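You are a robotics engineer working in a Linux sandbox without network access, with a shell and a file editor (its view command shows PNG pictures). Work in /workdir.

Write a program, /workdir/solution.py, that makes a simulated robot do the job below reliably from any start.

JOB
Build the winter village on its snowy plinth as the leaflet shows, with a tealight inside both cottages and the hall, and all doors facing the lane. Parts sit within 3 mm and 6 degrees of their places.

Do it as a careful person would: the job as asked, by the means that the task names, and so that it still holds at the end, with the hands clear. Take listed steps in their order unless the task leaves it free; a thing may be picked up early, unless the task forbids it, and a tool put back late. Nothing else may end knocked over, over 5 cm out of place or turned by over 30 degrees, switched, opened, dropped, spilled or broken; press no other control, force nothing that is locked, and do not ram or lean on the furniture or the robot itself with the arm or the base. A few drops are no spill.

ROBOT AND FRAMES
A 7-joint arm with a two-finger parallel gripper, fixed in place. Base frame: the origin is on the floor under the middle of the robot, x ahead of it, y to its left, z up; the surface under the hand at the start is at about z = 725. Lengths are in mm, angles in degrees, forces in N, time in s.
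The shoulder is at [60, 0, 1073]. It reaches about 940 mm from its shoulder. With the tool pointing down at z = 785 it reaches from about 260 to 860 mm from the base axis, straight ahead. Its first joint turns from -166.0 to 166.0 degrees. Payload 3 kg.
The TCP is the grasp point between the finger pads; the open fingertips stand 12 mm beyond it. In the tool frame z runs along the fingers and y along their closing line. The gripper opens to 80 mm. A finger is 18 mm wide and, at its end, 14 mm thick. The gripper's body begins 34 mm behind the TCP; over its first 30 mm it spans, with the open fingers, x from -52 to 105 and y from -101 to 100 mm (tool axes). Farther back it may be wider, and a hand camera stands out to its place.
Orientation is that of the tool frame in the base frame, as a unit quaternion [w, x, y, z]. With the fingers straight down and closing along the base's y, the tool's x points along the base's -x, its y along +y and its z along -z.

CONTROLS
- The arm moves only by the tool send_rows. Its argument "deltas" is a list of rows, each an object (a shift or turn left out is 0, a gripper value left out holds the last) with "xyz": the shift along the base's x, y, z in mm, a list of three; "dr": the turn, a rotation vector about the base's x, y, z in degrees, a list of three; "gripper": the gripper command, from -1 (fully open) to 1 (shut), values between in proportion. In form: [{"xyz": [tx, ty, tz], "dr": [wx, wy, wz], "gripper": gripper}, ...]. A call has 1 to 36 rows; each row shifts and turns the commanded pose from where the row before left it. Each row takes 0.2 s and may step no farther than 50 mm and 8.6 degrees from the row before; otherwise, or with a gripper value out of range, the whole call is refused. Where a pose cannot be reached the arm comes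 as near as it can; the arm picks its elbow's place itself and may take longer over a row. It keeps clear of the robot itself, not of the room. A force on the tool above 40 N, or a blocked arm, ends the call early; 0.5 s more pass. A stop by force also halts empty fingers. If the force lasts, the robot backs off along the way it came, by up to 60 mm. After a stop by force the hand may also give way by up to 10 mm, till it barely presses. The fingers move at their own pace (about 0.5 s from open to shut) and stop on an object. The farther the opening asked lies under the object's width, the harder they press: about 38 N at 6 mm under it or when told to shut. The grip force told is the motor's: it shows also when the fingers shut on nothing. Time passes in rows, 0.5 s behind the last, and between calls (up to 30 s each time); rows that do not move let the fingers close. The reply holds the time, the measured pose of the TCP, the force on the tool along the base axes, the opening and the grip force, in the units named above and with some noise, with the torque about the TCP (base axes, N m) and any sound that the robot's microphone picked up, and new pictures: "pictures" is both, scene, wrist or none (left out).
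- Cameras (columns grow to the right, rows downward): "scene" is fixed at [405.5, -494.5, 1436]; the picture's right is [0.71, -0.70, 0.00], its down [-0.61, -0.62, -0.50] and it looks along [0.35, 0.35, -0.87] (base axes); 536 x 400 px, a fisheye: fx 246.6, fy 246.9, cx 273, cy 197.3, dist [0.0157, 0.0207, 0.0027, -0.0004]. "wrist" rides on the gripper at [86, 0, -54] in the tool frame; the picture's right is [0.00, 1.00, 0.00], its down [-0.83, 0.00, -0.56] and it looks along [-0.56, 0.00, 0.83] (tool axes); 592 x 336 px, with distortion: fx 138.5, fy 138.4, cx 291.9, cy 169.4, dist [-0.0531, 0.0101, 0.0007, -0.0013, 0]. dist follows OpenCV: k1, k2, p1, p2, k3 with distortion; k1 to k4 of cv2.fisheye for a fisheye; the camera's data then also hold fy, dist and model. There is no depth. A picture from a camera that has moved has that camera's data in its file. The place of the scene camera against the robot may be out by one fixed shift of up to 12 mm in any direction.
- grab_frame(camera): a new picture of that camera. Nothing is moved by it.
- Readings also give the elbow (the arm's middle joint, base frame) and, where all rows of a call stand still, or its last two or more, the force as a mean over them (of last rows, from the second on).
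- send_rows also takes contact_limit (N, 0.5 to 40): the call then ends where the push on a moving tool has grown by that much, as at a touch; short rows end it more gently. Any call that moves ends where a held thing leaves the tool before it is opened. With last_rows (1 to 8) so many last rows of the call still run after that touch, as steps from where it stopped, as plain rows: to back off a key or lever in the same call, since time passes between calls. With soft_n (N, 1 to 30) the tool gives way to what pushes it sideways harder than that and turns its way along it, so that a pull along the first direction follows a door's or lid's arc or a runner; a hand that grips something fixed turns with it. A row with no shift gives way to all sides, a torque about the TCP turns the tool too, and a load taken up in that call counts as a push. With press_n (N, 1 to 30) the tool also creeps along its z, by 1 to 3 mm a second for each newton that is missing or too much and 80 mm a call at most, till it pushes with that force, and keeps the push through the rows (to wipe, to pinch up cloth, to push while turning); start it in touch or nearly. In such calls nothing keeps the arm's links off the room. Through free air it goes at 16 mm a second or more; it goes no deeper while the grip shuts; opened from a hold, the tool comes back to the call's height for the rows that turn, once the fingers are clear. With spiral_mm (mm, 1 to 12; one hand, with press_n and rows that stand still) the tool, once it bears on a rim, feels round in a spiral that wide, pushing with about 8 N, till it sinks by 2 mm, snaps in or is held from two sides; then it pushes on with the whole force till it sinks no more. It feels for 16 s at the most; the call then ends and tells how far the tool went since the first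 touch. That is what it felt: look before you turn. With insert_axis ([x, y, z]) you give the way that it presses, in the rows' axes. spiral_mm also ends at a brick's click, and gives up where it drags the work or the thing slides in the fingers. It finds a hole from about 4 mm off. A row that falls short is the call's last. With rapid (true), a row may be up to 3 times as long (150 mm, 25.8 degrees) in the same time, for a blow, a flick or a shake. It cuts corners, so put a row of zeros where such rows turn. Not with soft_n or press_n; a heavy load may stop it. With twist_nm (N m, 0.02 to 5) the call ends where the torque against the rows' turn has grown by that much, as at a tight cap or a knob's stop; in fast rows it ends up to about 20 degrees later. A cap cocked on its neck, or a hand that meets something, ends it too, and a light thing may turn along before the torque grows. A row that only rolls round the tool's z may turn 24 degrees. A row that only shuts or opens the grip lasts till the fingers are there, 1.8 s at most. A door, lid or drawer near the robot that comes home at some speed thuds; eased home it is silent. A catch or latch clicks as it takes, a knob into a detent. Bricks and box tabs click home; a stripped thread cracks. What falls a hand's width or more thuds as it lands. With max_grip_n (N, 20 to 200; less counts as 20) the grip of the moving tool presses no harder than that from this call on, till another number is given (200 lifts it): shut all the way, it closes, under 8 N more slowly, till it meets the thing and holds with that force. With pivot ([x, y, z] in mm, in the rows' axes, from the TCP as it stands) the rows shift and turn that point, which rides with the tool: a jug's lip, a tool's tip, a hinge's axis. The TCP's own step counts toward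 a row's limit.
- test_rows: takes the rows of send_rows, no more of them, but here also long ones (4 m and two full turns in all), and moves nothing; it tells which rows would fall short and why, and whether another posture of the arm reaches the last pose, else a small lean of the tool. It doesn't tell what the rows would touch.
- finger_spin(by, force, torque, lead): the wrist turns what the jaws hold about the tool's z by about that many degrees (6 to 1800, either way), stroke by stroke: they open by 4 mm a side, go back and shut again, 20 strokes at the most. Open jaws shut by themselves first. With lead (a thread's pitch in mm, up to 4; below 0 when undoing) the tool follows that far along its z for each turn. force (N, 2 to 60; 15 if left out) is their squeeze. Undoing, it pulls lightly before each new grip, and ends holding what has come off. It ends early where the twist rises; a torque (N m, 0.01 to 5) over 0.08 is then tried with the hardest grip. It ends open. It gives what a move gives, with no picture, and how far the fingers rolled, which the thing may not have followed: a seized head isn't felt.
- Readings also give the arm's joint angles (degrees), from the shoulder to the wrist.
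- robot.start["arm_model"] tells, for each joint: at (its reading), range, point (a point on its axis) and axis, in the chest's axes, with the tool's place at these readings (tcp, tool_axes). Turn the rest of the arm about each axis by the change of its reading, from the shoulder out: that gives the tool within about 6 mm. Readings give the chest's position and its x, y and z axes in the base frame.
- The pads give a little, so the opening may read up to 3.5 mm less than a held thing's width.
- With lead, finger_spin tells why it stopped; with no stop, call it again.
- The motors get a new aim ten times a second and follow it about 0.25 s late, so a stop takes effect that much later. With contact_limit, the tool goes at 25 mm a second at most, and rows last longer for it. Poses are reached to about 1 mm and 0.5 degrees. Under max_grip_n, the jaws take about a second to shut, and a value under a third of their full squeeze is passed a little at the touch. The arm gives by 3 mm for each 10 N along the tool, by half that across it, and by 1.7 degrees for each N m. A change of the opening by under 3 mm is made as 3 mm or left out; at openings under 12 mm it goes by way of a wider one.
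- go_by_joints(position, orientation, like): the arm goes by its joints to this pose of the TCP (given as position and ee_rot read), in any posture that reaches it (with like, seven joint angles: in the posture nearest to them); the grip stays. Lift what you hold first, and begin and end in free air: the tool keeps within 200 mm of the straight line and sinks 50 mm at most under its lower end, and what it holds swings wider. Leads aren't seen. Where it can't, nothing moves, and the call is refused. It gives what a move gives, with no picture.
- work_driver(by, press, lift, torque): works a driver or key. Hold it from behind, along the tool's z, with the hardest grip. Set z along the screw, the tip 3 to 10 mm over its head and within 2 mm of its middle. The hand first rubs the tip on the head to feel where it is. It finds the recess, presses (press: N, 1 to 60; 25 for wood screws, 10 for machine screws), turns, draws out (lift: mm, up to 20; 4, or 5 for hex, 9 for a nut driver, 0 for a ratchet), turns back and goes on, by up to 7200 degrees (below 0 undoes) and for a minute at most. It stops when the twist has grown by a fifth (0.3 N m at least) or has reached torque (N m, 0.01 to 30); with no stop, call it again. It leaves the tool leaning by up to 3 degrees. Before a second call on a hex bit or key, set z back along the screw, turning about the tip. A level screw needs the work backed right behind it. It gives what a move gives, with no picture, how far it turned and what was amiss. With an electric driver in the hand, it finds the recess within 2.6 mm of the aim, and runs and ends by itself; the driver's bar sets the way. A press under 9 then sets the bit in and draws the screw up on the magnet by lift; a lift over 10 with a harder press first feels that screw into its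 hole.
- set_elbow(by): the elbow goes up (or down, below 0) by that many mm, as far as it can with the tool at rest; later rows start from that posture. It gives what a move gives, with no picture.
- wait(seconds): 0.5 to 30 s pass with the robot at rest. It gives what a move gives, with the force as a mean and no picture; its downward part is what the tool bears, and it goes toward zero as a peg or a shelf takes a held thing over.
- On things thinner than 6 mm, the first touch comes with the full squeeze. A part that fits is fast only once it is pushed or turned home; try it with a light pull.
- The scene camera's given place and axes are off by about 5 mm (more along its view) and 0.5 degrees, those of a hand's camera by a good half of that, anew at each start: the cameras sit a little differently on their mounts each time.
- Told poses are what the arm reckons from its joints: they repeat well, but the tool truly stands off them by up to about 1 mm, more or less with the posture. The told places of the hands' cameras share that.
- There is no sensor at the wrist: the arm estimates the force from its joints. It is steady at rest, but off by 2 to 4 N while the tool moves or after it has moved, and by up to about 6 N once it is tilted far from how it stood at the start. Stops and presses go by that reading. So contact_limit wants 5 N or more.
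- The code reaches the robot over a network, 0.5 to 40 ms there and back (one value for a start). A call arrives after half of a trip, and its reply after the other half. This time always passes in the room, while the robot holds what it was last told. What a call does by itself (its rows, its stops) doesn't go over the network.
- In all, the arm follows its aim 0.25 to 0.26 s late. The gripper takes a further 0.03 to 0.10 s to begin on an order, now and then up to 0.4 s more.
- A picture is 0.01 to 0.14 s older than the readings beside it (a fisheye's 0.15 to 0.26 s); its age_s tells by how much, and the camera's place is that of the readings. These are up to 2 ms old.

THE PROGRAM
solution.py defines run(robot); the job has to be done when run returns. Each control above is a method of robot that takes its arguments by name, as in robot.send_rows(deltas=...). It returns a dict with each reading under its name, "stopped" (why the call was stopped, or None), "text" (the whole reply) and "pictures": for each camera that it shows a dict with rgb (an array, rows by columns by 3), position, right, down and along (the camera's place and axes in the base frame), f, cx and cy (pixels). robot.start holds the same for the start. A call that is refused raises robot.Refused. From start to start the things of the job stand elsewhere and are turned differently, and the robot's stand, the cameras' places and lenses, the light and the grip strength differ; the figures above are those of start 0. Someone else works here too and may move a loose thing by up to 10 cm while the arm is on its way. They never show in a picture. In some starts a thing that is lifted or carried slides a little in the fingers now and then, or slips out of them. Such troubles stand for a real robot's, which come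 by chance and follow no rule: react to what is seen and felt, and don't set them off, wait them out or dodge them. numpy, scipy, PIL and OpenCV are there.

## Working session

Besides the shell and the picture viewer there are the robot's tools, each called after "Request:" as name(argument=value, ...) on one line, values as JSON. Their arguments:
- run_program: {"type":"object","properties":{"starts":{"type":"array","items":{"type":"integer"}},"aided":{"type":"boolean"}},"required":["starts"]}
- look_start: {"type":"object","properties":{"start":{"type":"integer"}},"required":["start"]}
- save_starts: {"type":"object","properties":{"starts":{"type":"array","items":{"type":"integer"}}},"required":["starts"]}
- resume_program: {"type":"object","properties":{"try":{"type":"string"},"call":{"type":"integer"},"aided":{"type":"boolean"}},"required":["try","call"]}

Start 0 reads:
t: 0.0
position: [163.3, 528.4, 1012.7]
ee_rot: [0.001, 0.0, 1.0, 0.0]
wrist_force: [0.0, 0.0, 0.0]
wrist_torque: [0.0, 0.0, 0.0]
finger_gap: 80.0
finger_force: 0.1
joint angles: [78.4, 2.2, 0.6, 125.0, -0.2, 52.9, 79.0]
elbow: [77.8, 93.0, 1386.1]
chest position: [-0.0, -0.1, 1073.1]
chest axes: [[1.0, 0.0002, 0.0], [-0.0002, 1.0, 0.0], [0.0, 0.0, 1.0]]
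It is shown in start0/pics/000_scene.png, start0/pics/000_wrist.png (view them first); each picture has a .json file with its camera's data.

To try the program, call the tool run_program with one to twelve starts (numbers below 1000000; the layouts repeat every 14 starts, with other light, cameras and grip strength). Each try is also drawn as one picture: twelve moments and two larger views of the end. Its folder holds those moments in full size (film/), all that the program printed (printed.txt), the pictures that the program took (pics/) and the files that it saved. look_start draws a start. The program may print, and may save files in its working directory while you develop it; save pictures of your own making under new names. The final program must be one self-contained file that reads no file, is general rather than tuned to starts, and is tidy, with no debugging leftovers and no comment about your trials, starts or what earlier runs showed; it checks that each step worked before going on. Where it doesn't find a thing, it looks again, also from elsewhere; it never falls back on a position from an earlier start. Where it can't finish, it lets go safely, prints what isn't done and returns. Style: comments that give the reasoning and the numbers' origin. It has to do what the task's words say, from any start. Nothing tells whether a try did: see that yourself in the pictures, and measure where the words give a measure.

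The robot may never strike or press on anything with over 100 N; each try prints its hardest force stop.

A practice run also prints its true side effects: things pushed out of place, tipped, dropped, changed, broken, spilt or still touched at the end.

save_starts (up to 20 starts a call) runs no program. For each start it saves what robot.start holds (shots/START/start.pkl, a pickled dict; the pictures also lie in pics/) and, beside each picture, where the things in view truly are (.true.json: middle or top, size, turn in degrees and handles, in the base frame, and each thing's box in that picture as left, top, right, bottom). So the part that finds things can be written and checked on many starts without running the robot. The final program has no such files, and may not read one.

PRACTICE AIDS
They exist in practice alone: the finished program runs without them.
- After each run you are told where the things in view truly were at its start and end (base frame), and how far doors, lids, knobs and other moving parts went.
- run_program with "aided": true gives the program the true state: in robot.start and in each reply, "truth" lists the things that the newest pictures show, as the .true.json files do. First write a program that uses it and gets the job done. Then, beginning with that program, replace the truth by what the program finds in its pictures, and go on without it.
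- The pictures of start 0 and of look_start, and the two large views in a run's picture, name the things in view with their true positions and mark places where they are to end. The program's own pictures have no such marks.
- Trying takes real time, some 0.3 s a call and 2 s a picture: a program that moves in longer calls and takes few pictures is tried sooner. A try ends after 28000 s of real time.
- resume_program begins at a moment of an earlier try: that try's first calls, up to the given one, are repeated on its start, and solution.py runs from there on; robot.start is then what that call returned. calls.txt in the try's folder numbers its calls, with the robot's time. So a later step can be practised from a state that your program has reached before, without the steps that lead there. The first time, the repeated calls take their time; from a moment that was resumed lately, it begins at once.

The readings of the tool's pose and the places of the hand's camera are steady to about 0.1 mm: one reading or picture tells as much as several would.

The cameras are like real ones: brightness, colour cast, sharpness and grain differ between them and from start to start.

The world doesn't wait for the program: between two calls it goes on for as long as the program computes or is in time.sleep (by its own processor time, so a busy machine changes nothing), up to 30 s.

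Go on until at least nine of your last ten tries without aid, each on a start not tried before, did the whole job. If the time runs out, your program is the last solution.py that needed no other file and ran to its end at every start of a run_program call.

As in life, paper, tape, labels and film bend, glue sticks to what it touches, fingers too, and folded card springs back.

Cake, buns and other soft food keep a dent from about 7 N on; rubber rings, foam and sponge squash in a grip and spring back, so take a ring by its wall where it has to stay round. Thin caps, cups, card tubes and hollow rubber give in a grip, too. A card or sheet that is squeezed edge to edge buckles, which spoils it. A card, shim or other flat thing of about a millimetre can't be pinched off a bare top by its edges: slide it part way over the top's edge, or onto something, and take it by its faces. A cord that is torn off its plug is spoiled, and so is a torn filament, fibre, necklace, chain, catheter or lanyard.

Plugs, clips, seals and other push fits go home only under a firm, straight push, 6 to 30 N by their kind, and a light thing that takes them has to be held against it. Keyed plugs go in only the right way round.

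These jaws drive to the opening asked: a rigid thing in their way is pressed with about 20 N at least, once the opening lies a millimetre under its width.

```bash
cd /workdir; ls -laR . | head -50; for f in start0/pics/*.json; do echo $f; cat $f; echo; done; nproc; free -g; python3 -c "import cv2, scipy, numpy; print(cv2.__version__, scipy.__version__, numpy.__version__)"
```

```text
.:
total 16
drwxr-xr-x  4 agent agent 4096 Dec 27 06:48 .
drwxr-xr-x 22 root  root  4096 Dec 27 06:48 ..
drwxr-xr-x  2 agent agent 4096 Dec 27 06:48 pics
drwxr-xr-x  3 agent agent 4096 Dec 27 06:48 start0

./pics:
total 8
drwxr-xr-x 2 agent agent 4096 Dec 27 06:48 .
drwxr-xr-x 4 agent agent 4096 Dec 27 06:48 ..

./start0:
total 12
drwxr-xr-x 3 agent agent 4096 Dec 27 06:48 .
drwxr-xr-x 4 agent agent 4096 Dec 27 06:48 ..
drwxr-xr-x 2 agent agent 4096 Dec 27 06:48 pics

./start0/pics:
total 624
drwxr-xr-x 2 agent agent   4096 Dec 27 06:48 .
drwxr-xr-x 3 agent agent   4096 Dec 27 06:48 ..
-rw-r--r-- 1 agent agent    273 Jan  1  1970 000_scene.json
-rw-r--r-- 1 agent agent 295678 Jan  1  1970 000_scene.png
-rw-r--r-- 1 agent agent    271 Jan  1  1970 000_wrist.json
-rw-r--r-- 1 agent agent 322238 Jan  1  1970 000_wrist.png
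start0/pics/000_scene.json
{"position": [405.5, -494.5, 1436.0], "right": [0.7111, -0.7031, 0.0], "down": [-0.6099, -0.6169, -0.4975], "along": [0.3498, 0.3538, -0.8675], "f": 246.6, "cx": 273.0, "cy": 197.3, "fy": 246.9, "dist": [0.0157, 0.0207, 0.0027, -0.0004], "model": "fisheye", "age_s": 0.178}
start0/pics/000_wrist.json
{"position": [77.1, 529.0, 1066.6], "right": [0.0001, 1.0, 0.0006], "down": [0.8268, -0.0005, 0.5625], "along": [0.5625, 0.0005, -0.8268], "f": 138.5, "cx": 291.9, "cy": 169.4, "fy": 138.4, "dist": [-0.0531, 0.0101, 0.0007, -0.0013, 0], "model": "radial", "age_s": 0.033}
2
               total        used        free      shared  buff/cache   available
Mem:               3           0           3           0           0           3
Swap:              0           0           0
4.12.0 1.16.1 2.3.5
```

View /workdir/start0/pics/000_scene.png

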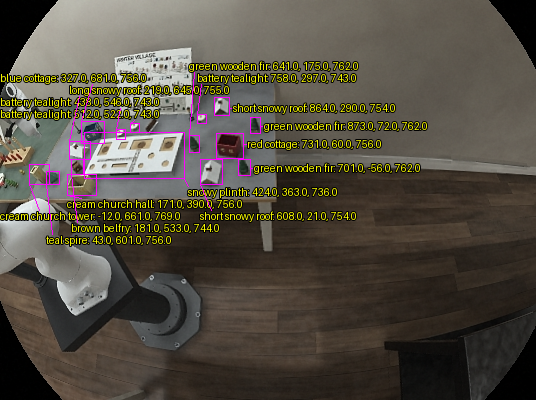

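View /workdir/start0/pics/000_wrist.png

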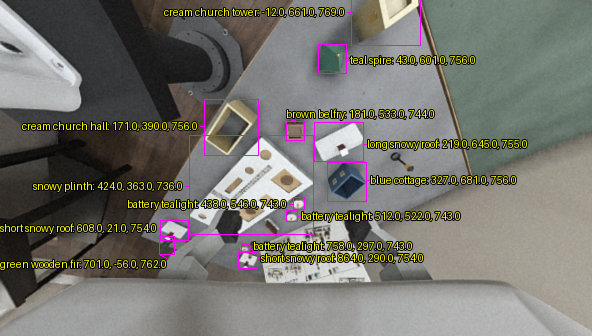

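Request:
save_starts(starts=[0,1,2,3,4,5,6,7,8,9,10,11,12,13])

```text
shots/0: start.pkl, pics/000_scene.true.json, pics/000_wrist.true.json
shots/1: start.pkl, pics/000_scene.true.json, pics/000_wrist.true.json
shots/2: start.pkl, pics/000_scene.true.json, pics/000_wrist.true.json
shots/3: start.pkl, pics/000_scene.true.json, pics/000_wrist.true.json
shots/4: start.pkl, pics/000_scene.true.json, pics/000_wrist.true.json
shots/5: start.pkl, pics/000_scene.true.json, pics/000_wrist.true.json
shots/6: start.pkl, pics/000_scene.true.json, pics/000_wrist.true.json
shots/7: start.pkl, pics/000_scene.true.json, pics/000_wrist.true.json
shots/8: start.pkl, pics/000_scene.true.json, pics/000_wrist.true.json
shots/9: start.pkl, pics/000_scene.true.json, pics/000_wrist.true.json
shots/10: start.pkl, pics/000_scene.true.json, pics/000_wrist.true.json
shots/11: start.pkl, pics/000_scene.true.json, pics/000_wrist.true.json
shots/12: start.pkl, pics/000_scene.true.json, pics/000_wrist.true.json
shots/13: start.pkl, pics/000_scene.true.json, pics/000_wrist.true.json
```

Request:
look_start(start=1)

```text
t: 0.0
position: [473.7, 121.6, 1049.8]
ee_rot: [0.0, 0.0, 1.0, 0.0]
wrist_force: [0.0, 0.0, 0.0]
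wrist_torque: [0.0, 0.0, 0.0]
finger_gap: 80.0
finger_force: 0.1
joint angles: [16.2, -18.7, 0.2, 142.0, 0.1, 56.7, 16.3]
elbow: [37.9, -5.8, 1399.0]
chest position: [0.2, -0.1, 1073.0]
chest axes: [[1.0, 0.0002, 0.0], [-0.0002, 1.0, 0.0], [0.0, 0.0, 1.0]]
pictures: runs/002_start1/pics/000_scene.png, runs/002_start1/pics/000_wrist.png
```

```bash
cd /workdir; ls -R shots/0 runs; cat shots/0/pics/000_scene.true.json; echo; cat shots/0/pics/000_wrist.true.json; python3 -c "
import pickle
d=pickle.load(open('shots/0/start.pkl','rb'))
for k,v in d.items():
    if k=='pictures':
        for c,p in v.items(): print(c,{a:(b if a!='rgb' else b.shape) for a,b in p.items()})
    else: print(k,v)
"
```

```text
runs:
002_start1

runs/002_start1:
pics

runs/002_start1/pics:
000_scene.json
000_scene.png
000_wrist.json
000_wrist.png

shots/0:
pics
start.pkl

shots/0/pics:
000_scene.json
000_scene.png
000_scene.true.json
000_wrist.json
000_wrist.png
000_wrist.true.json
{"time_s": 0.0, "things": [{"name": "snowy plinth", "centre": [424.0, 363.0, 736.0], "size": [440.0, 200.0, 22.0], "yaw": -46.0, "tilt": 0, "foot_top_z": [725.0, 747.0], "box": [84, 132, 184, 178]}, {"name": "battery tealight", "centre": [512.0, 522.0, 743.0], "size": [38.0, 38.0, 36.0], "yaw": 78.0, "tilt": 0, "foot_top_z": [725.0, 761.0], "box": [130, 123, 139, 132]}, {"name": "red cottage", "centre": [731.0, 60.0, 756.0], "size": [58.0, 76.0, 62.0], "yaw": -147.0, "tilt": 0, "foot_top_z": [725.0, 787.0], "box": [216, 133, 243, 158]}, {"name": "short snowy roof", "centre": [864.0, 290.0, 754.0], "size": [64.0, 82.0, 59.0], "yaw": -41.0, "tilt": 0, "foot_top_z": [725.0, 784.0], "box": [214, 97, 229, 115]}, {"name": "battery tealight", "centre": [438.0, 546.0, 743.0], "size": [38.0, 38.0, 36.0], "yaw": 130.0, "tilt": 0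, "foot_top_z": [725.0, 761.0], "box": [116, 129, 125, 139]}, {"name": "cream church hall", "centre": [171.0, 390.0, 756.0], "size": [100.0, 58.0, 62.0], "yaw": 136.0, "tilt": 0, "foot_top_z": [725.0, 787.0], "box": [67, 174, 96, 195]}, {"name": "long snowy roof", "centre": [219.0, 645.0, 755.0], "size": [106.0, 64.0, 61.0], "yaw": -60.0, "tilt": 0, "foot_top_z": [725.0, 786.0], "box": [69, 141, 90, 159]}, {"name": "battery tealight", "centre": [758.0, 297.0, 743.0], "size": [38.0, 38.0, 36.0], "yaw": 134.0, "tilt": 0, "foot_top_z": [725.0, 761.0], "box": [197, 114, 206, 123]}, {"name": "blue cottage", "centre": [327.0, 681.0, 756.0], "size": [58.0, 76.0, 62.0], "yaw": 59.0, "tilt": 0, "foot_top_z": [725.0, 787.0], "box": [81, 121, 104, 143]}, {"name": "short snowy roof", "centre": [608.0, 21.0, 754.0], "size": [64.0, 82.0, 59.0], "yaw": 131.0, "tilt": 0, "foot_top_z": [725.0, 784.0], "box": [200, 159, 222, 184]}, {"name": "cream church tower", "centre": [-12.0, 661.0, 769.0], "size": [42.0, 42.0, 88.0], "yaw": -57.0, "tilt": 0, "foot_top_z": [725.0, 813.0], "box": [29, 164, 49, 184]}, {"name": "brown belfry", "centre": [181.0, 533.0, 744.0], "size": [38.0, 38.0, 39.0], "yaw": 1.0, "tilt": 0, "foot_top_z": [725.0, 764.0], "box": [71, 159, 83, 174]}, {"name": "teal spire", "centre": [43.0, 601.0, 756.0], "size": [41.0, 41.0, 62.0], "yaw": -3.0, "tilt": 0, "foot_top_z": [725.0, 787.0], "box": [46, 171, 59, 184]}, {"name": "green wooden fir", "centre": [641.0, 175.0, 762.0], "size": [36.0, 36.0, 75.0], "yaw": 132.0, "tilt": 0, "foot_top_z": [725.0, 800.0], "box": [189, 135, 199, 152]}, {"name": "green wooden fir", "centre": [701.0, -56.0, 762.0], "size": [36.0, 36.0, 75.0], "yaw": 30.0, "tilt": 0, "foot_top_z": [725.0, 800.0], "box": [238, 159, 250, 175]}, {"name": "green wooden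 fir", "centre": [873.0, 72.0, 762.0], "size": [36.0, 36.0, 75.0], "yaw": -102.0, "tilt": 0, "foot_top_z": [725.0, 800.0], "box": [250, 117, 260, 133]}]}
{"time_s": 0.0, "things": [{"name": "snowy plinth", "centre": [424.0, 363.0, 736.0], "size": [440.0, 200.0, 22.0], "yaw": -46.0, "tilt": 0, "foot_top_z": [725.0, 747.0], "box": [189, 135, 313, 234]}, {"name": "battery tealight", "centre": [512.0, 522.0, 743.0], "size": [38.0, 38.0, 36.0], "yaw": 78.0, "tilt": 0, "foot_top_z": [725.0, 761.0], "box": [286, 210, 297, 221]}, {"name": "red cottage", "centre": [731.0, 60.0, 756.0], "size": [58.0, 76.0, 62.0], "yaw": -147.0, "tilt": 0, "foot_top_z": [725.0, 787.0]}, {"name": "short snowy roof", "centre": [864.0, 290.0, 754.0], "size": [64.0, 82.0, 59.0], "yaw": -41.0, "tilt": 0, "foot_top_z": [725.0, 784.0], "box": [238, 252, 257, 268]}, {"name": "battery tealight", "centre": [438.0, 546.0, 743.0], "size": [38.0, 38.0, 36.0], "yaw": 130.0, "tilt": 0, "foot_top_z": [725.0, 761.0], "box": [293, 197, 304, 209]}, {"name": "cream church hall", "centre": [171.0, 390.0, 756.0], "size": [100.0, 58.0, 62.0], "yaw": 136.0, "tilt": 0, "foot_top_z": [725.0, 787.0], "box": [204, 99, 258, 155]}, {"name": "long snowy roof", "centre": [219.0, 645.0, 755.0], "size": [106.0, 64.0, 61.0], "yaw": -60.0, "tilt": 0, "foot_top_z": [725.0, 786.0], "box": [314, 122, 363, 161]}, {"name": "battery tealight", "centre": [758.0, 297.0, 743.0], "size": [38.0, 38.0, 36.0], "yaw": 134.0, "tilt": 0, "foot_top_z": [725.0, 761.0], "box": [241, 244, 249, 252]}, {"name": "blue cottage", "centre": [327.0, 681.0, 756.0], "size": [58.0, 76.0, 62.0], "yaw": 59.0, "tilt": 0, "foot_top_z": [725.0, 787.0], "box": [327, 162, 366, 201]}, {"name": "short snowy roof", "centre": [608.0, 21.0, 754.0], "size": [64.0, 82.0, 59.0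], "yaw": 131.0, "tilt": 0, "foot_top_z": [725.0, 784.0], "box": [160, 220, 188, 240]}, {"name": "cream church tower", "centre": [-12.0, 661.0, 769.0], "size": [42.0, 42.0, 88.0], "yaw": -57.0, "tilt": 0, "foot_top_z": [725.0, 813.0], "box": [351, -20, 420, 45]}, {"name": "brown belfry", "centre": [181.0, 533.0, 744.0], "size": [38.0, 38.0, 39.0], "yaw": 1.0, "tilt": 0, "foot_top_z": [725.0, 764.0], "box": [286, 121, 304, 140]}, {"name": "teal spire", "centre": [43.0, 601.0, 756.0], "size": [41.0, 41.0, 62.0], "yaw": -3.0, "tilt": 0, "foot_top_z": [725.0, 787.0], "box": [318, 44, 346, 73]}, {"name": "green wooden fir", "centre": [641.0, 175.0, 762.0], "size": [36.0, 36.0, 75.0], "yaw": 132.0, "tilt": 0, "foot_top_z": [725.0, 800.0]}, {"name": "green wooden fir", "centre": [701.0, -56.0, 762.0], "size": [36.0, 36.0, 75.0], "yaw": 30.0, "tilt": 0, "foot_top_z": [725.0, 800.0], "box": [159, 236, 174, 254]}, {"name": "green wooden fir", "centre": [873.0, 72.0, 762.0], "size": [36.0, 36.0, 75.0], "yaw": -102.0, "tilt": 0, "foot_top_z": [725.0, 800.0]}]}stopped None
text t: 0.0
position: [163.3, 528.4, 1012.7]
ee_rot: [0.001, 0.0, 1.0, 0.0]
wrist_force: [0.0, 0.0, 0.0]
wrist_torque: [0.0, 0.0, 0.0]
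finger_gap: 80.0
finger_force: 0.1
joint angles: [78.4, 2.2, 0.6, 125.0, -0.2, 52.9, 79.0]
elbow: [77.8, 93.0, 1386.1]
chest position: [-0.0, -0.1, 1073.1]
chest axes: [[1.0, 0.0002, 0.0], [-0.0002, 1.0, 0.0], [0.0, 0.0, 1.0]]
t 0.0
position [163.3, 528.4, 1012.7]
ee_rot [0.001, 0.0, 1.0, 0.0]
wrist_force [0.0, 0.0, 0.0]
wrist_torque [0.0, 0.0, 0.0]
finger_gap 80.0
finger_force 0.1
joint angles [78.4, 2.2, 0.6, 125.0, -0.2, 52.9, 79.0]
elbow [77.8, 93.0, 1386.1]
chest position [-0.0, -0.1, 1073.1]
chest axes [[1.0, 0.0002, 0.0], [-0.0002, 1.0, 0.0], [0.0, 0.0, 1.0]]
scene {'position': array([ 405.5, -494.5, 1436. ]), 'right': array([ 0.7111, -0.7031,  0.    ]), 'down': array([-0.6099, -0.6169, -0.4975]), 'along': array([ 0.3498,  0.3538, -0.8675]), 'f': 246.6, 'cx': 273.0, 'cy': 197.3, 'fy': 246.9, 'dist': array([ 0.0157,  0.0207,  0.0027, -0.0004]), 'model': 'fisheye', 'age_s': 0.178, 'rgb': (400, 536, 3)}
wrist {'position': array([  77.1,  529. , 1066.6]), 'right': array([1.e-04, 1.e+00, 6.e-04]), 'down': array([ 8.268e-01, -5.000e-04,  5.625e-01]), 'along': array([ 5.625e-01,  5.000e-04, -8.268e-01]), 'f': 138.5, 'cx': 291.9, 'cy': 169.4, 'fy': 138.4, 'dist': array([-0.0531,  0.0101,  0.0007, -0.0013,  0.    ]), 'model': 'radial', 'age_s': 0.033, 'rgb': (336, 592, 3)}
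arm_model {'at': [78.35, 2.16, 0.59, 124.96, -0.16, 52.85, 79.03], 'range': [[-164.0, 164.0], [-99.0, 99.0], [-164.0, 164.0], [6.0, 174.0], [-164.0, 164.0], [-33.0, 179.0], [-209.0, 119.0]], 'point': [[60.0, 0.0, 0.0], [60.0, 0.0, 0.0], [62.4, 11.7, 315.8], [78.2, 92.6, 312.7], [146.4, 442.0, 146.7], [146.4, 442.0, 146.7], [163.3, 528.4, 39.7]], 'axis': [[0.0, 0.0, 1.0], [-0.9794, 0.2019, 0.0], [0.0076, 0.037, 0.9993], [-0.9815, 0.1917, 0.0004], [0.1526, 0.7826, -0.6035], [-0.9818, 0.1901, -0.0018], [0.0019, 0.0002, -1.0]], 'slides': [False, False, False, False, False, False, False], 'tcp': [163.5, 528.4, -60.3], 'tool_axes': [[-1.0, -0.0002, -0.0019], [-0.0002, 1.0, 0.0001], [0.0019, 0.0002, -1.0]]}
```

View /workdir/runs/002_start1/pics/000_scene.png

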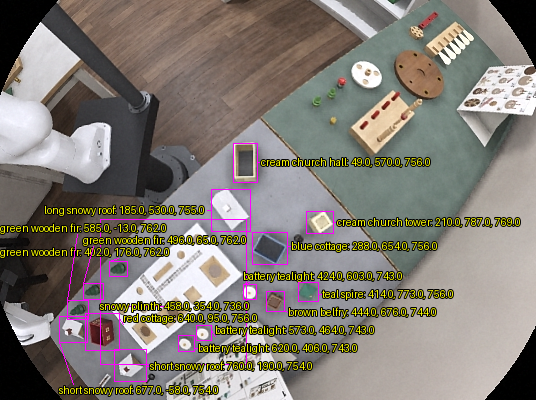

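View /workdir/runs/002_start1/pics/000_wrist.png

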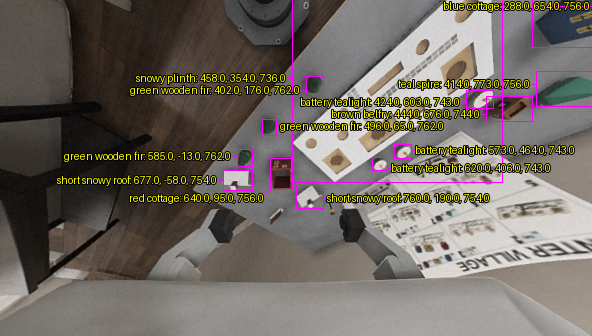

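```bash
cd /workdir; mkdir -p v; cat > mont.py <<'E'
import cv2,numpy as np,pickle
for cam in ['scene','wrist']:
  for g,ss in enumerate([range(0,6),range(6,12),range(12,14)]):
    ims=[]
    for s in ss:
        d=pickle.load(open(f'shots/{s}/start.pkl','rb'))
        im=d['pictures'][cam]['rgb'][:,:,::-1].copy()
        print(s,cam,im.shape,d['pictures'][cam]['position'],d['pictures'][cam]['f'],d['pictures'][cam].get('model'),d['pictures'][cam].get('dist'),d['position'])
        im=cv2.resize(im,(600,440 if cam=='scene' else 340))
        cv2.putText(im,str(s),(5,25),0,1,(0,255,255),2)
        ims.append(im)
    while len(ims)<6: ims.append(ims[0]*0)
    cv2.imwrite(f'v/m_{cam}{g}.png',np.vstack([np.hstack(ims[:3]),np.hstack(ims[3:])]))
E
python3 mont.py
python3 - <<'E'
import json
for s in range(14):
    T={}
    print('---',s)
    for c in ['scene','wrist']:
        for t in json.load(open(f'/workdir/shots/{s}/pics/000_{c}.true.json'))['things']:
            T[(t['name'],tuple(t['centre']))]=t
    print('; '.join(f"{t['name'].split()[-1]} {t['centre'][0]:.0f},{t['centre'][1]:.0f},{t['foot_top_z'][0]:.0f} y{t['yaw']:.0f}"+(f" T{t['tilt']}" if t['tilt'] else '') for t in T.values()))
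E
```

```text
0 scene (400, 536, 3) [ 405.5 -494.5 1436. ] 246.6 fisheye [ 0.0157  0.0207  0.0027 -0.0004] [163.3, 528.4, 1012.7]
1 scene (400, 536, 3) [ 218.3  649.9 1434.1] 246.6 fisheye [ 0.0157  0.0207  0.0027 -0.0004] [473.7, 121.6, 1049.8]
2 scene (400, 536, 3) [  56.7 -648.7 1271.4] 246.6 fisheye [ 0.0157  0.0207  0.0027 -0.0004] [458.2, -159.4, 985.5]
3 scene (400, 536, 3) [  63.6 -500.6 1277.9] 246.6 fisheye [ 0.0157  0.0207  0.0027 -0.0004] [459.9, -153.6, 986.1]
4 scene (400, 536, 3) [  62.5 -502.6 1440.7] 246.6 fisheye [ 0.0157  0.0207  0.0027 -0.0004] [488.1, 196.6, 1065.7]
5 scene (400, 536, 3) [ 397.9  497.4 1434.3] 246.6 fisheye [ 0.0157  0.0207  0.0027 -0.0004] [309.6, 382.0, 1019.0]
6 scene (400, 536, 3) [ 394.5  642.3 1437.1] 246.6 fisheye [ 0.0157  0.0207  0.0027 -0.0004] [270.7, 454.8, 1066.9]
7 scene (400, 536, 3) [  56.1  499.3 1271.1] 246.6 fisheye [ 0.0157  0.0207  0.0027 -0.0004] [466.3, 67.0, 1026.3]
8 scene (400, 536, 3) [  48.   645.7 1434.7] 246.6 fisheye [ 0.0157  0.0207  0.0027 -0.0004] [419.2, 37.8, 1073.6]
9 scene (400, 536, 3) [ 231.4 -497.3 1279.2] 246.6 fisheye [ 0.0157  0.0207  0.0027 -0.0004] [385.7, -294.0, 1032.7]
10 scene (400, 536, 3) [  57.7  653.8 1276.5] 246.6 fisheye [ 0.0157  0.0207  0.0027 -0.0004] [394.0, 246.0, 1004.1]
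11 scene (400, 536, 3) [ 393.2  644.3 1432. ] 246.6 fisheye [ 0.0157  0.0207  0.0027 -0.0004] [334.7, 413.2, 988.0]
12 scene (400, 536, 3) [ 228.7  640.3 1280.5] 246.6 fisheye [ 0.0157  0.0207  0.0027 -0.0004] [456.7, 45.6, 1034.8]
13 scene (400, 536, 3) [ 233.2 -491.8 1288.3] 246.6 fisheye [ 0.0157  0.0207  0.0027 -0.0004] [408.5, 262.2, 1052.7]
0 wrist (336, 592, 3) [  77.1  529.  1066.6] 138.5 radial [-0.0531  0.0101  0.0007 -0.0013  0.    ] [163.3, 528.4, 1012.7]
1 wrist (336, 592, 3) [ 387.   120.8 1103.9] 138.5 radial [-0.0531  0.0101  0.0007 -0.0013  0.    ] [473.7, 121.6, 1049.8]
2 wrist (336, 592, 3) [ 372.4 -158.9 1039.7] 138.5 radial [-0.0531  0.0101  0.0007 -0.0013  0.    ] [458.2, -159.4, 985.5]
3 wrist (336, 592, 3) [ 374.3 -153.1 1040.2] 138.5 radial [-0.0531  0.0101  0.0007 -0.0013  0.    ] [459.9, -153.6, 986.1]
4 wrist (336, 592, 3) [ 401.   197.  1119.7] 138.5 radial [-0.0531  0.0101  0.0007 -0.0013  0.    ] [488.1, 196.6, 1065.7]
5 wrist (336, 592, 3) [ 224.1  381.9 1072.6] 138.5 radial [-0.0531  0.0101  0.0007 -0.0013  0.    ] [309.6, 382.0, 1019.0]
6 wrist (336, 592, 3) [ 184.3  454.3 1121.1] 138.5 radial [-0.0531  0.0101  0.0007 -0.0013  0.    ] [270.7, 454.8, 1066.9]
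7 wrist (336, 592, 3) [ 380.8   67.6 1080.3] 138.5 radial [-0.0531  0.0101  0.0007 -0.0013  0.    ] [466.3, 67.0, 1026.3]
8 wrist (336, 592, 3) [ 334.    37.9 1127.6] 138.5 radial [-0.0531  0.0101  0.0007 -0.0013  0.    ] [419.2, 37.8, 1073.6]
9 wrist (336, 592, 3) [ 300.6 -293.9 1087. ] 138.5 radial [-0.0531  0.0101  0.0007 -0.0013  0.    ] [385.7, -294.0, 1032.7]
10 wrist (336, 592, 3) [ 308.6  245.6 1057.9] 138.5 radial [-0.0531  0.0101  0.0007 -0.0013  0.    ] [394.0, 246.0, 1004.1]
11 wrist (336, 592, 3) [ 249.6  413.1 1042.1] 138.5 radial [-0.0531  0.0101  0.0007 -0.0013  0.    ] [334.7, 413.2, 988.0]
12 wrist (336, 592, 3) [ 369.8   44.9 1089. ] 138.5 radial [-0.0531  0.0101  0.0007 -0.0013  0.    ] [456.7, 45.6, 1034.8]
13 wrist (336, 592, 3) [ 323.   261.9 1106.8] 138.5 radial [-0.0531  0.0101  0.0007 -0.0013  0.    ] [408.5, 262.2, 1052.7]
--- 0
plinth 424,363,725 y-46; tealight 512,522,725 y78; cottage 731,60,725 y-147; roof 864,290,725 y-41; tealight 438,546,725 y130; hall 171,390,725 y136; roof 219,645,725 y-60; tealight 758,297,725 y134; cottage 327,681,725 y59; roof 608,21,725 y131; tower -12,661,725 y-57; belfry 181,533,725 y1; spire 43,601,725 y-3; fir 641,175,725 y132; fir 701,-56,725 y30; fir 873,72,725 y-102
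--- 1
plinth 458,354,725 y-45; tealight 424,603,725 y20; cottage 640,95,725 y-89; roof 760,190,725 y46; tealight 573,464,725 y-76; hall 49,570,725 y5; roof 185,530,725 y42; tealight 620,406,725 y-138; cottage 288,654,725 y-26; roof 677,-58,725 y179; tower 210,787,725 y-53; belfry 444,676,725 y-115; spire 414,773,725 y-116; fir 402,176,725 y179; fir 496,65,725 y94; fir 585,-13,725 y-16
--- 2
plinth 392,-93,725 y97; tealight 662,42,725 y-67; cottage 372,-421,725 y96; roof 588,-627,725 y124; tealight 618,-71,725 y142; hall 383,416,725 y144; roof 413,281,725 y-26; tealight 661,-231,725 y43; cottage 584,152,725 y-20; roof 670,-442,725 y91; tower 576,374,725 y-59; belfry 296,219,725 y158; spire 531,265,725 y60; fir 544,-393,725 y-76; fir 454,-512,725 y-179; fir 564,-169,725 y60
--- 3
plinth 391,-161,725 y87; tealight 629,-43,725 y17; cottage 643,-633,725 y-21; roof 337,-564,725 y-26; tealight 583,-124,725 y174; hall 312,224,725 y31; roof 478,163,725 y-61; tealight 587,-342,725 y-122; cottage 679,286,725 y82; roof 414,-675,725 y89; tower 316,351,725 y3; belfry 610,59,725 y-127; spire 567,338,725 y-14; fir 641,-439,725 y-22; fir 594,-536,725 y-91; fir 718,-541,725 y167
--- 4
plinth 511,-100,725 y-90; tealight 688,-105,725 y36; cottage 528,-398,725 y-58; roof 739,-398,725 y158; tealight 670,-31,725 y10; hall 353,286,725 y-82; roof 757,248,725 y60; tealight 664,-261,725 y118; cottage 675,69,725 y-180; roof 368,-510,725 y138; tower 359,1,725 y-119; belfry 530,270,725 y4; spire 485,333,725 y92; fir 431,-380,725 y24; fir 639,-452,725 y144; fir 557,-502,725 y-150
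--- 5
plinth 503,291,725 y-45; tealight 657,383,725 y135; cottage 790,-141,725 y-145; roof 742,65,725 y102; tealight 781,256,725 y-50; hall 192,396,725 y107; roof 285,503,725 y76; tealight 727,305,725 y11; cottage 313,676,725 y-163; roof 656,-89,725 y-90; tower 223,736,725 y48; belfry 158,549,725 y176; spire 245,628,725 y43; fir 921,182,725 y52; fir 848,-25,725 y39; fir 904,43,725 y-58
--- 6
plinth 461,309,725 y-51; tealight 553,446,725 y-27; cottage 823,-33,725 y-77; roof 698,132,725 y129; tealight 662,424,725 y-139; hall 129,471,725 y-155; roof 254,553,725 y-42; tealight 889,138,725 y70; cottage 300,694,725 y-82; roof 678,-95,725 y-142; tower 155,623,725 y-178; belfry 280,798,725 y50; spire 335,591,725 y155; fir 781,170,725 y160; fir 602,57,725 y74; fir 730,-10,725 y54
--- 7
plinth 484,259,725 y-44; tealight 240,623,725 y121; cottage 946,54,725 y-147; roof 827,219,725 y48; tealight 737,124,725 y-13; hall 272,220,725 y158; roof 416,706,725 y-18; tealight 545,418,725 y35; cottage 308,471,725 y136; roof 659,-98,725 y78; tower 67,662,725 y-33; belfry 178,386,725 y105; spire 193,470,725 y-96; fir 405,65,725 y-153; fir 650,306,725 y156; fir 729,-45,725 y151
--- 8
plinth 433,250,725 y-40; tealight 599,387,725 y-121; cottage 822,84,725 y30; roof 678,64,725 y-87; tealight 396,584,725 y179; hall 167,460,725 y-34; roof 279,554,725 y-171; tealight 457,451,725 y-149; cottage 362,779,725 y47; roof 692,-86,725 y-76; tower 220,631,725 y-51; belfry 47,460,725 y134; spire 39,545,725 y49; fir 754,-11,725 y177; fir 814,338,725 y21; fir 675,282,725 y-113
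--- 9
plinth 451,-14,725 y-92; tealight 648,202,725 y21; cottage 359,-523,725 y44; roof 476,-386,725 y32; tealight 631,111,725 y-13; hall 334,282,725 y-33; roof 673,320,725 y104; tealight 708,-336,725 y121; cottage 471,302,725 y-178; roof 695,-480,725 y-168; tower 328,414,725 y-91; belfry 372,506,725 y-94; spire 458,464,725 y-50; fir 763,-264,725 y92; fir 302,-194,725 y-178; fir 366,-437,725 y-161
--- 10
plinth 372,381,725 y-40; tealight 217,737,725 y-3; cottage 799,72,725 y-43; roof 646,31,725 y113; tealight 701,302,725 y-142; hall 60,519,725 y-39; roof 149,646,725 y-30; tealight 389,605,725 y-15; cottage -15,607,725 y-79; roof 500,118,725 y-47; tower 8,467,725 y-140; belfry 120,792,725 y28; spire 345,813,725 y129; fir 398,130,725 y-42; fir 770,233,725 y-95; fir 574,82,725 y135
--- 11
plinth 440,286,725 y132; tealight 410,716,725 y-133; cottage 671,93,725 y30; roof 733,-46,725 y-10; tealight 359,603,725 y-39; hall 56,485,725 y46; roof 194,527,725 y-34; tealight 566,436,725 y104; cottage 271,618,725 y-45; roof 617,-13,725 y-52; tower 221,711,725 y-53; belfry 130,663,725 y-126; spire 69,751,725 y-176; fir 641,-98,725 y-179; fir 444,62,725 y-93; fir 684,284,725 y146
--- 12
plinth 467,111,725 y-90; tealight 646,333,725 y-31; cottage 575,-377,725 y141; roof 358,-189,725 y179; tealight 519,-247,725 y-141; hall 697,426,725 y160; roof 396,436,725 y-103; tealight 605,70,725 y4; cottage 516,444,725 y-98; roof 388,-425,725 y21; tower 383,568,725 y-75; belfry 543,580,725 y-41; spire 289,244,725 y100; fir 282,-103,725 y178; fir 624,-145,725 y3; fir 367,-323,725 y-121
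--- 13
plinth 467,246,725 y-45; tealight 300,514,725 y52; cottage 709,-92,725 y152; roof 655,299,725 y-131; tealight 421,638,725 y-87; hall 192,445,725 y-122; roof 252,727,725 y-7; tealight 555,404,725 y41; cottage 219,271,725 y-154; roof 864,14,725 y67; tower 153,345,725 y56; belfry 331,580,725 y140; spire 94,518,725 y169; fir 721,57,725 y110; fir 495,-23,725 y-44; fir 773,-144,725 y-103
```

View /workdir/v/m_scene0.png

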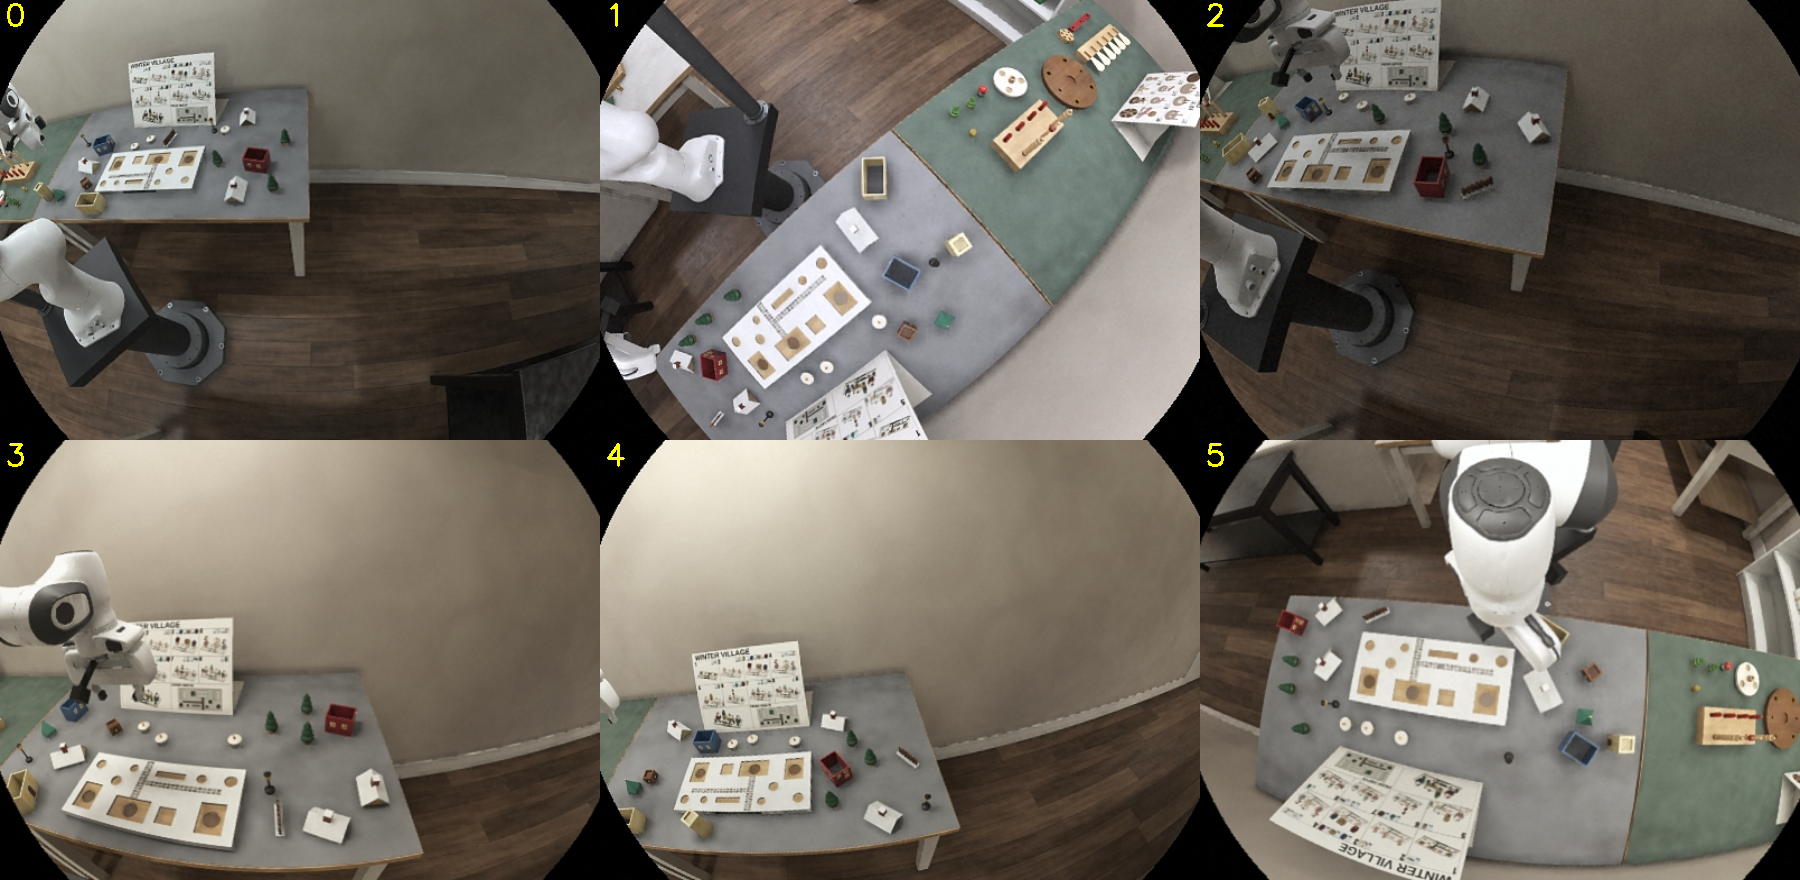

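View /workdir/v/m_scene1.png

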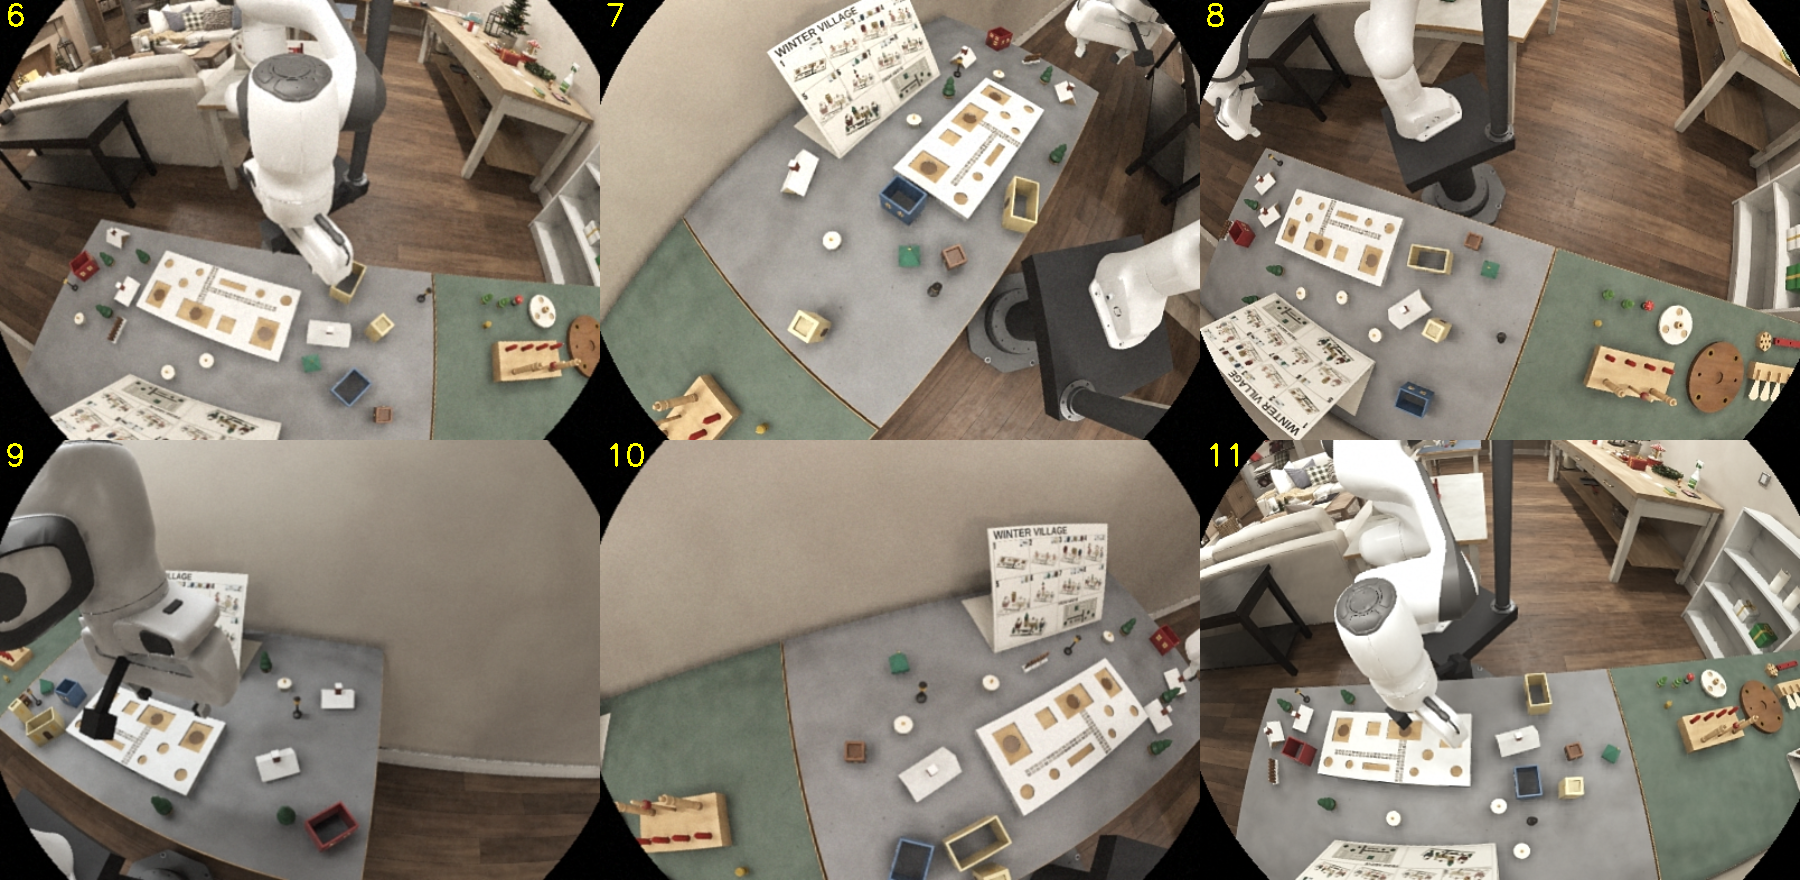

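```bash
cd /workdir; cat > lib.py <<'E'
import numpy as np, cv2, pickle, json
from scipy.spatial.transform import Rotation as Rot
def quat2R(q):
    return Rot.from_quat([q[1],q[2],q[3],q[0]]).as_matrix()
def Rz(a):
    a=np.radians(a);c,s=np.cos(a),np.sin(a);return np.array([[c,-s,0],[s,c,0],[0,0,1.]])
def Ry(a):
    a=np.radians(a);c,s=np.cos(a),np.sin(a);return np.array([[c,0,s],[0,1,0],[-s,0,c]])
DOWN=np.diag([-1.,1,-1])
def toolR(yaw,pitch=0):
    return Rz(yaw)@Ry(-pitch)@DOWN
def project(cam,P):
    P=np.asarray(P,float); d=P-cam['position']
    x,y,z=d@cam['right'],d@cam['down'],d@cam['along']
    k=cam['dist']
    if cam['model']=='fisheye':
        r=np.hypot(x,y); th=np.arctan2(r,z); t2=th*th
        td=th*(1+k[0]*t2+k[1]*t2**2+k[2]*t2**3+k[3]*t2**4); s=td/np.maximum(r,1e-9)
        return np.stack([cam['cx']+cam['f']*x*s,cam['cy']+cam['fy']*y*s],-1)
    z=np.maximum(z,1e-3)
    x=x/z;y=y/z;r2=x*x+y*y;f=1+k[0]*r2+k[1]*r2**2+k[4]*r2**3
    xd=x*f+2*k[2]*x*y+k[3]*(r2+2*x*x); yd=y*f+k[2]*(r2+2*y*y)+2*k[3]*x*y
    return np.stack([cam['cx']+cam['f']*xd,cam['cy']+cam['fy']*yd],-1)
def rays(cam,uv):
    uv=np.asarray(uv,np.float64).reshape(-1,1,2)
    K=np.array([[cam['f'],0,cam['cx']],[0,cam['fy'],cam['cy']],[0,0,1]])
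    if cam['model']=='fisheye':
        n=cv2.fisheye.undistortPoints(uv,K,np.array(cam['dist'],float))
    else:
        n=cv2.undistortPointsIter(uv,K,np.array(cam['dist'],float),None,None,(3,50,1e-9))
    n=n.reshape(-1,2)
    d=n[:,:1]*cam['right']+n[:,1:]*cam['down']+cam['along']
    return d/np.linalg.norm(d,axis=1,keepdims=True)
def onplane(cam,uv,z):
    d=rays(cam,uv); t=(z-cam['position'][2])/d[:,2]
    return cam['position']+d*t[:,None]
def ortho(cam,O,ex,ey,w,h,res):
    u,v=np.meshgrid(np.arange(w)*res,np.arange(h)*res)
    P=np.asarray(O)+u[...,None]*np.asarray(ex)+v[...,None]*np.asarray(ey)
    m=project(cam,P).astype(np.float32)
    return cv2.remap(cam['rgb'],m[...,0],m[...,1],cv2.INTER_CUBIC)
E
python3 - <<'E'
import sys; sys.path.insert(0,'/workdir')
from lib import *
d=pickle.load(open('/workdir/shots/4/start.pkl','rb'))
for c in ['scene','wrist']:
    cv2.imwrite(f'/workdir/v/s4_{c}.png',cv2.resize(d['pictures'][c]['rgb'][:,:,::-1],None,fx=3,fy=3,interpolation=cv2.INTER_CUBIC))
E
```

```text
(no output)
```

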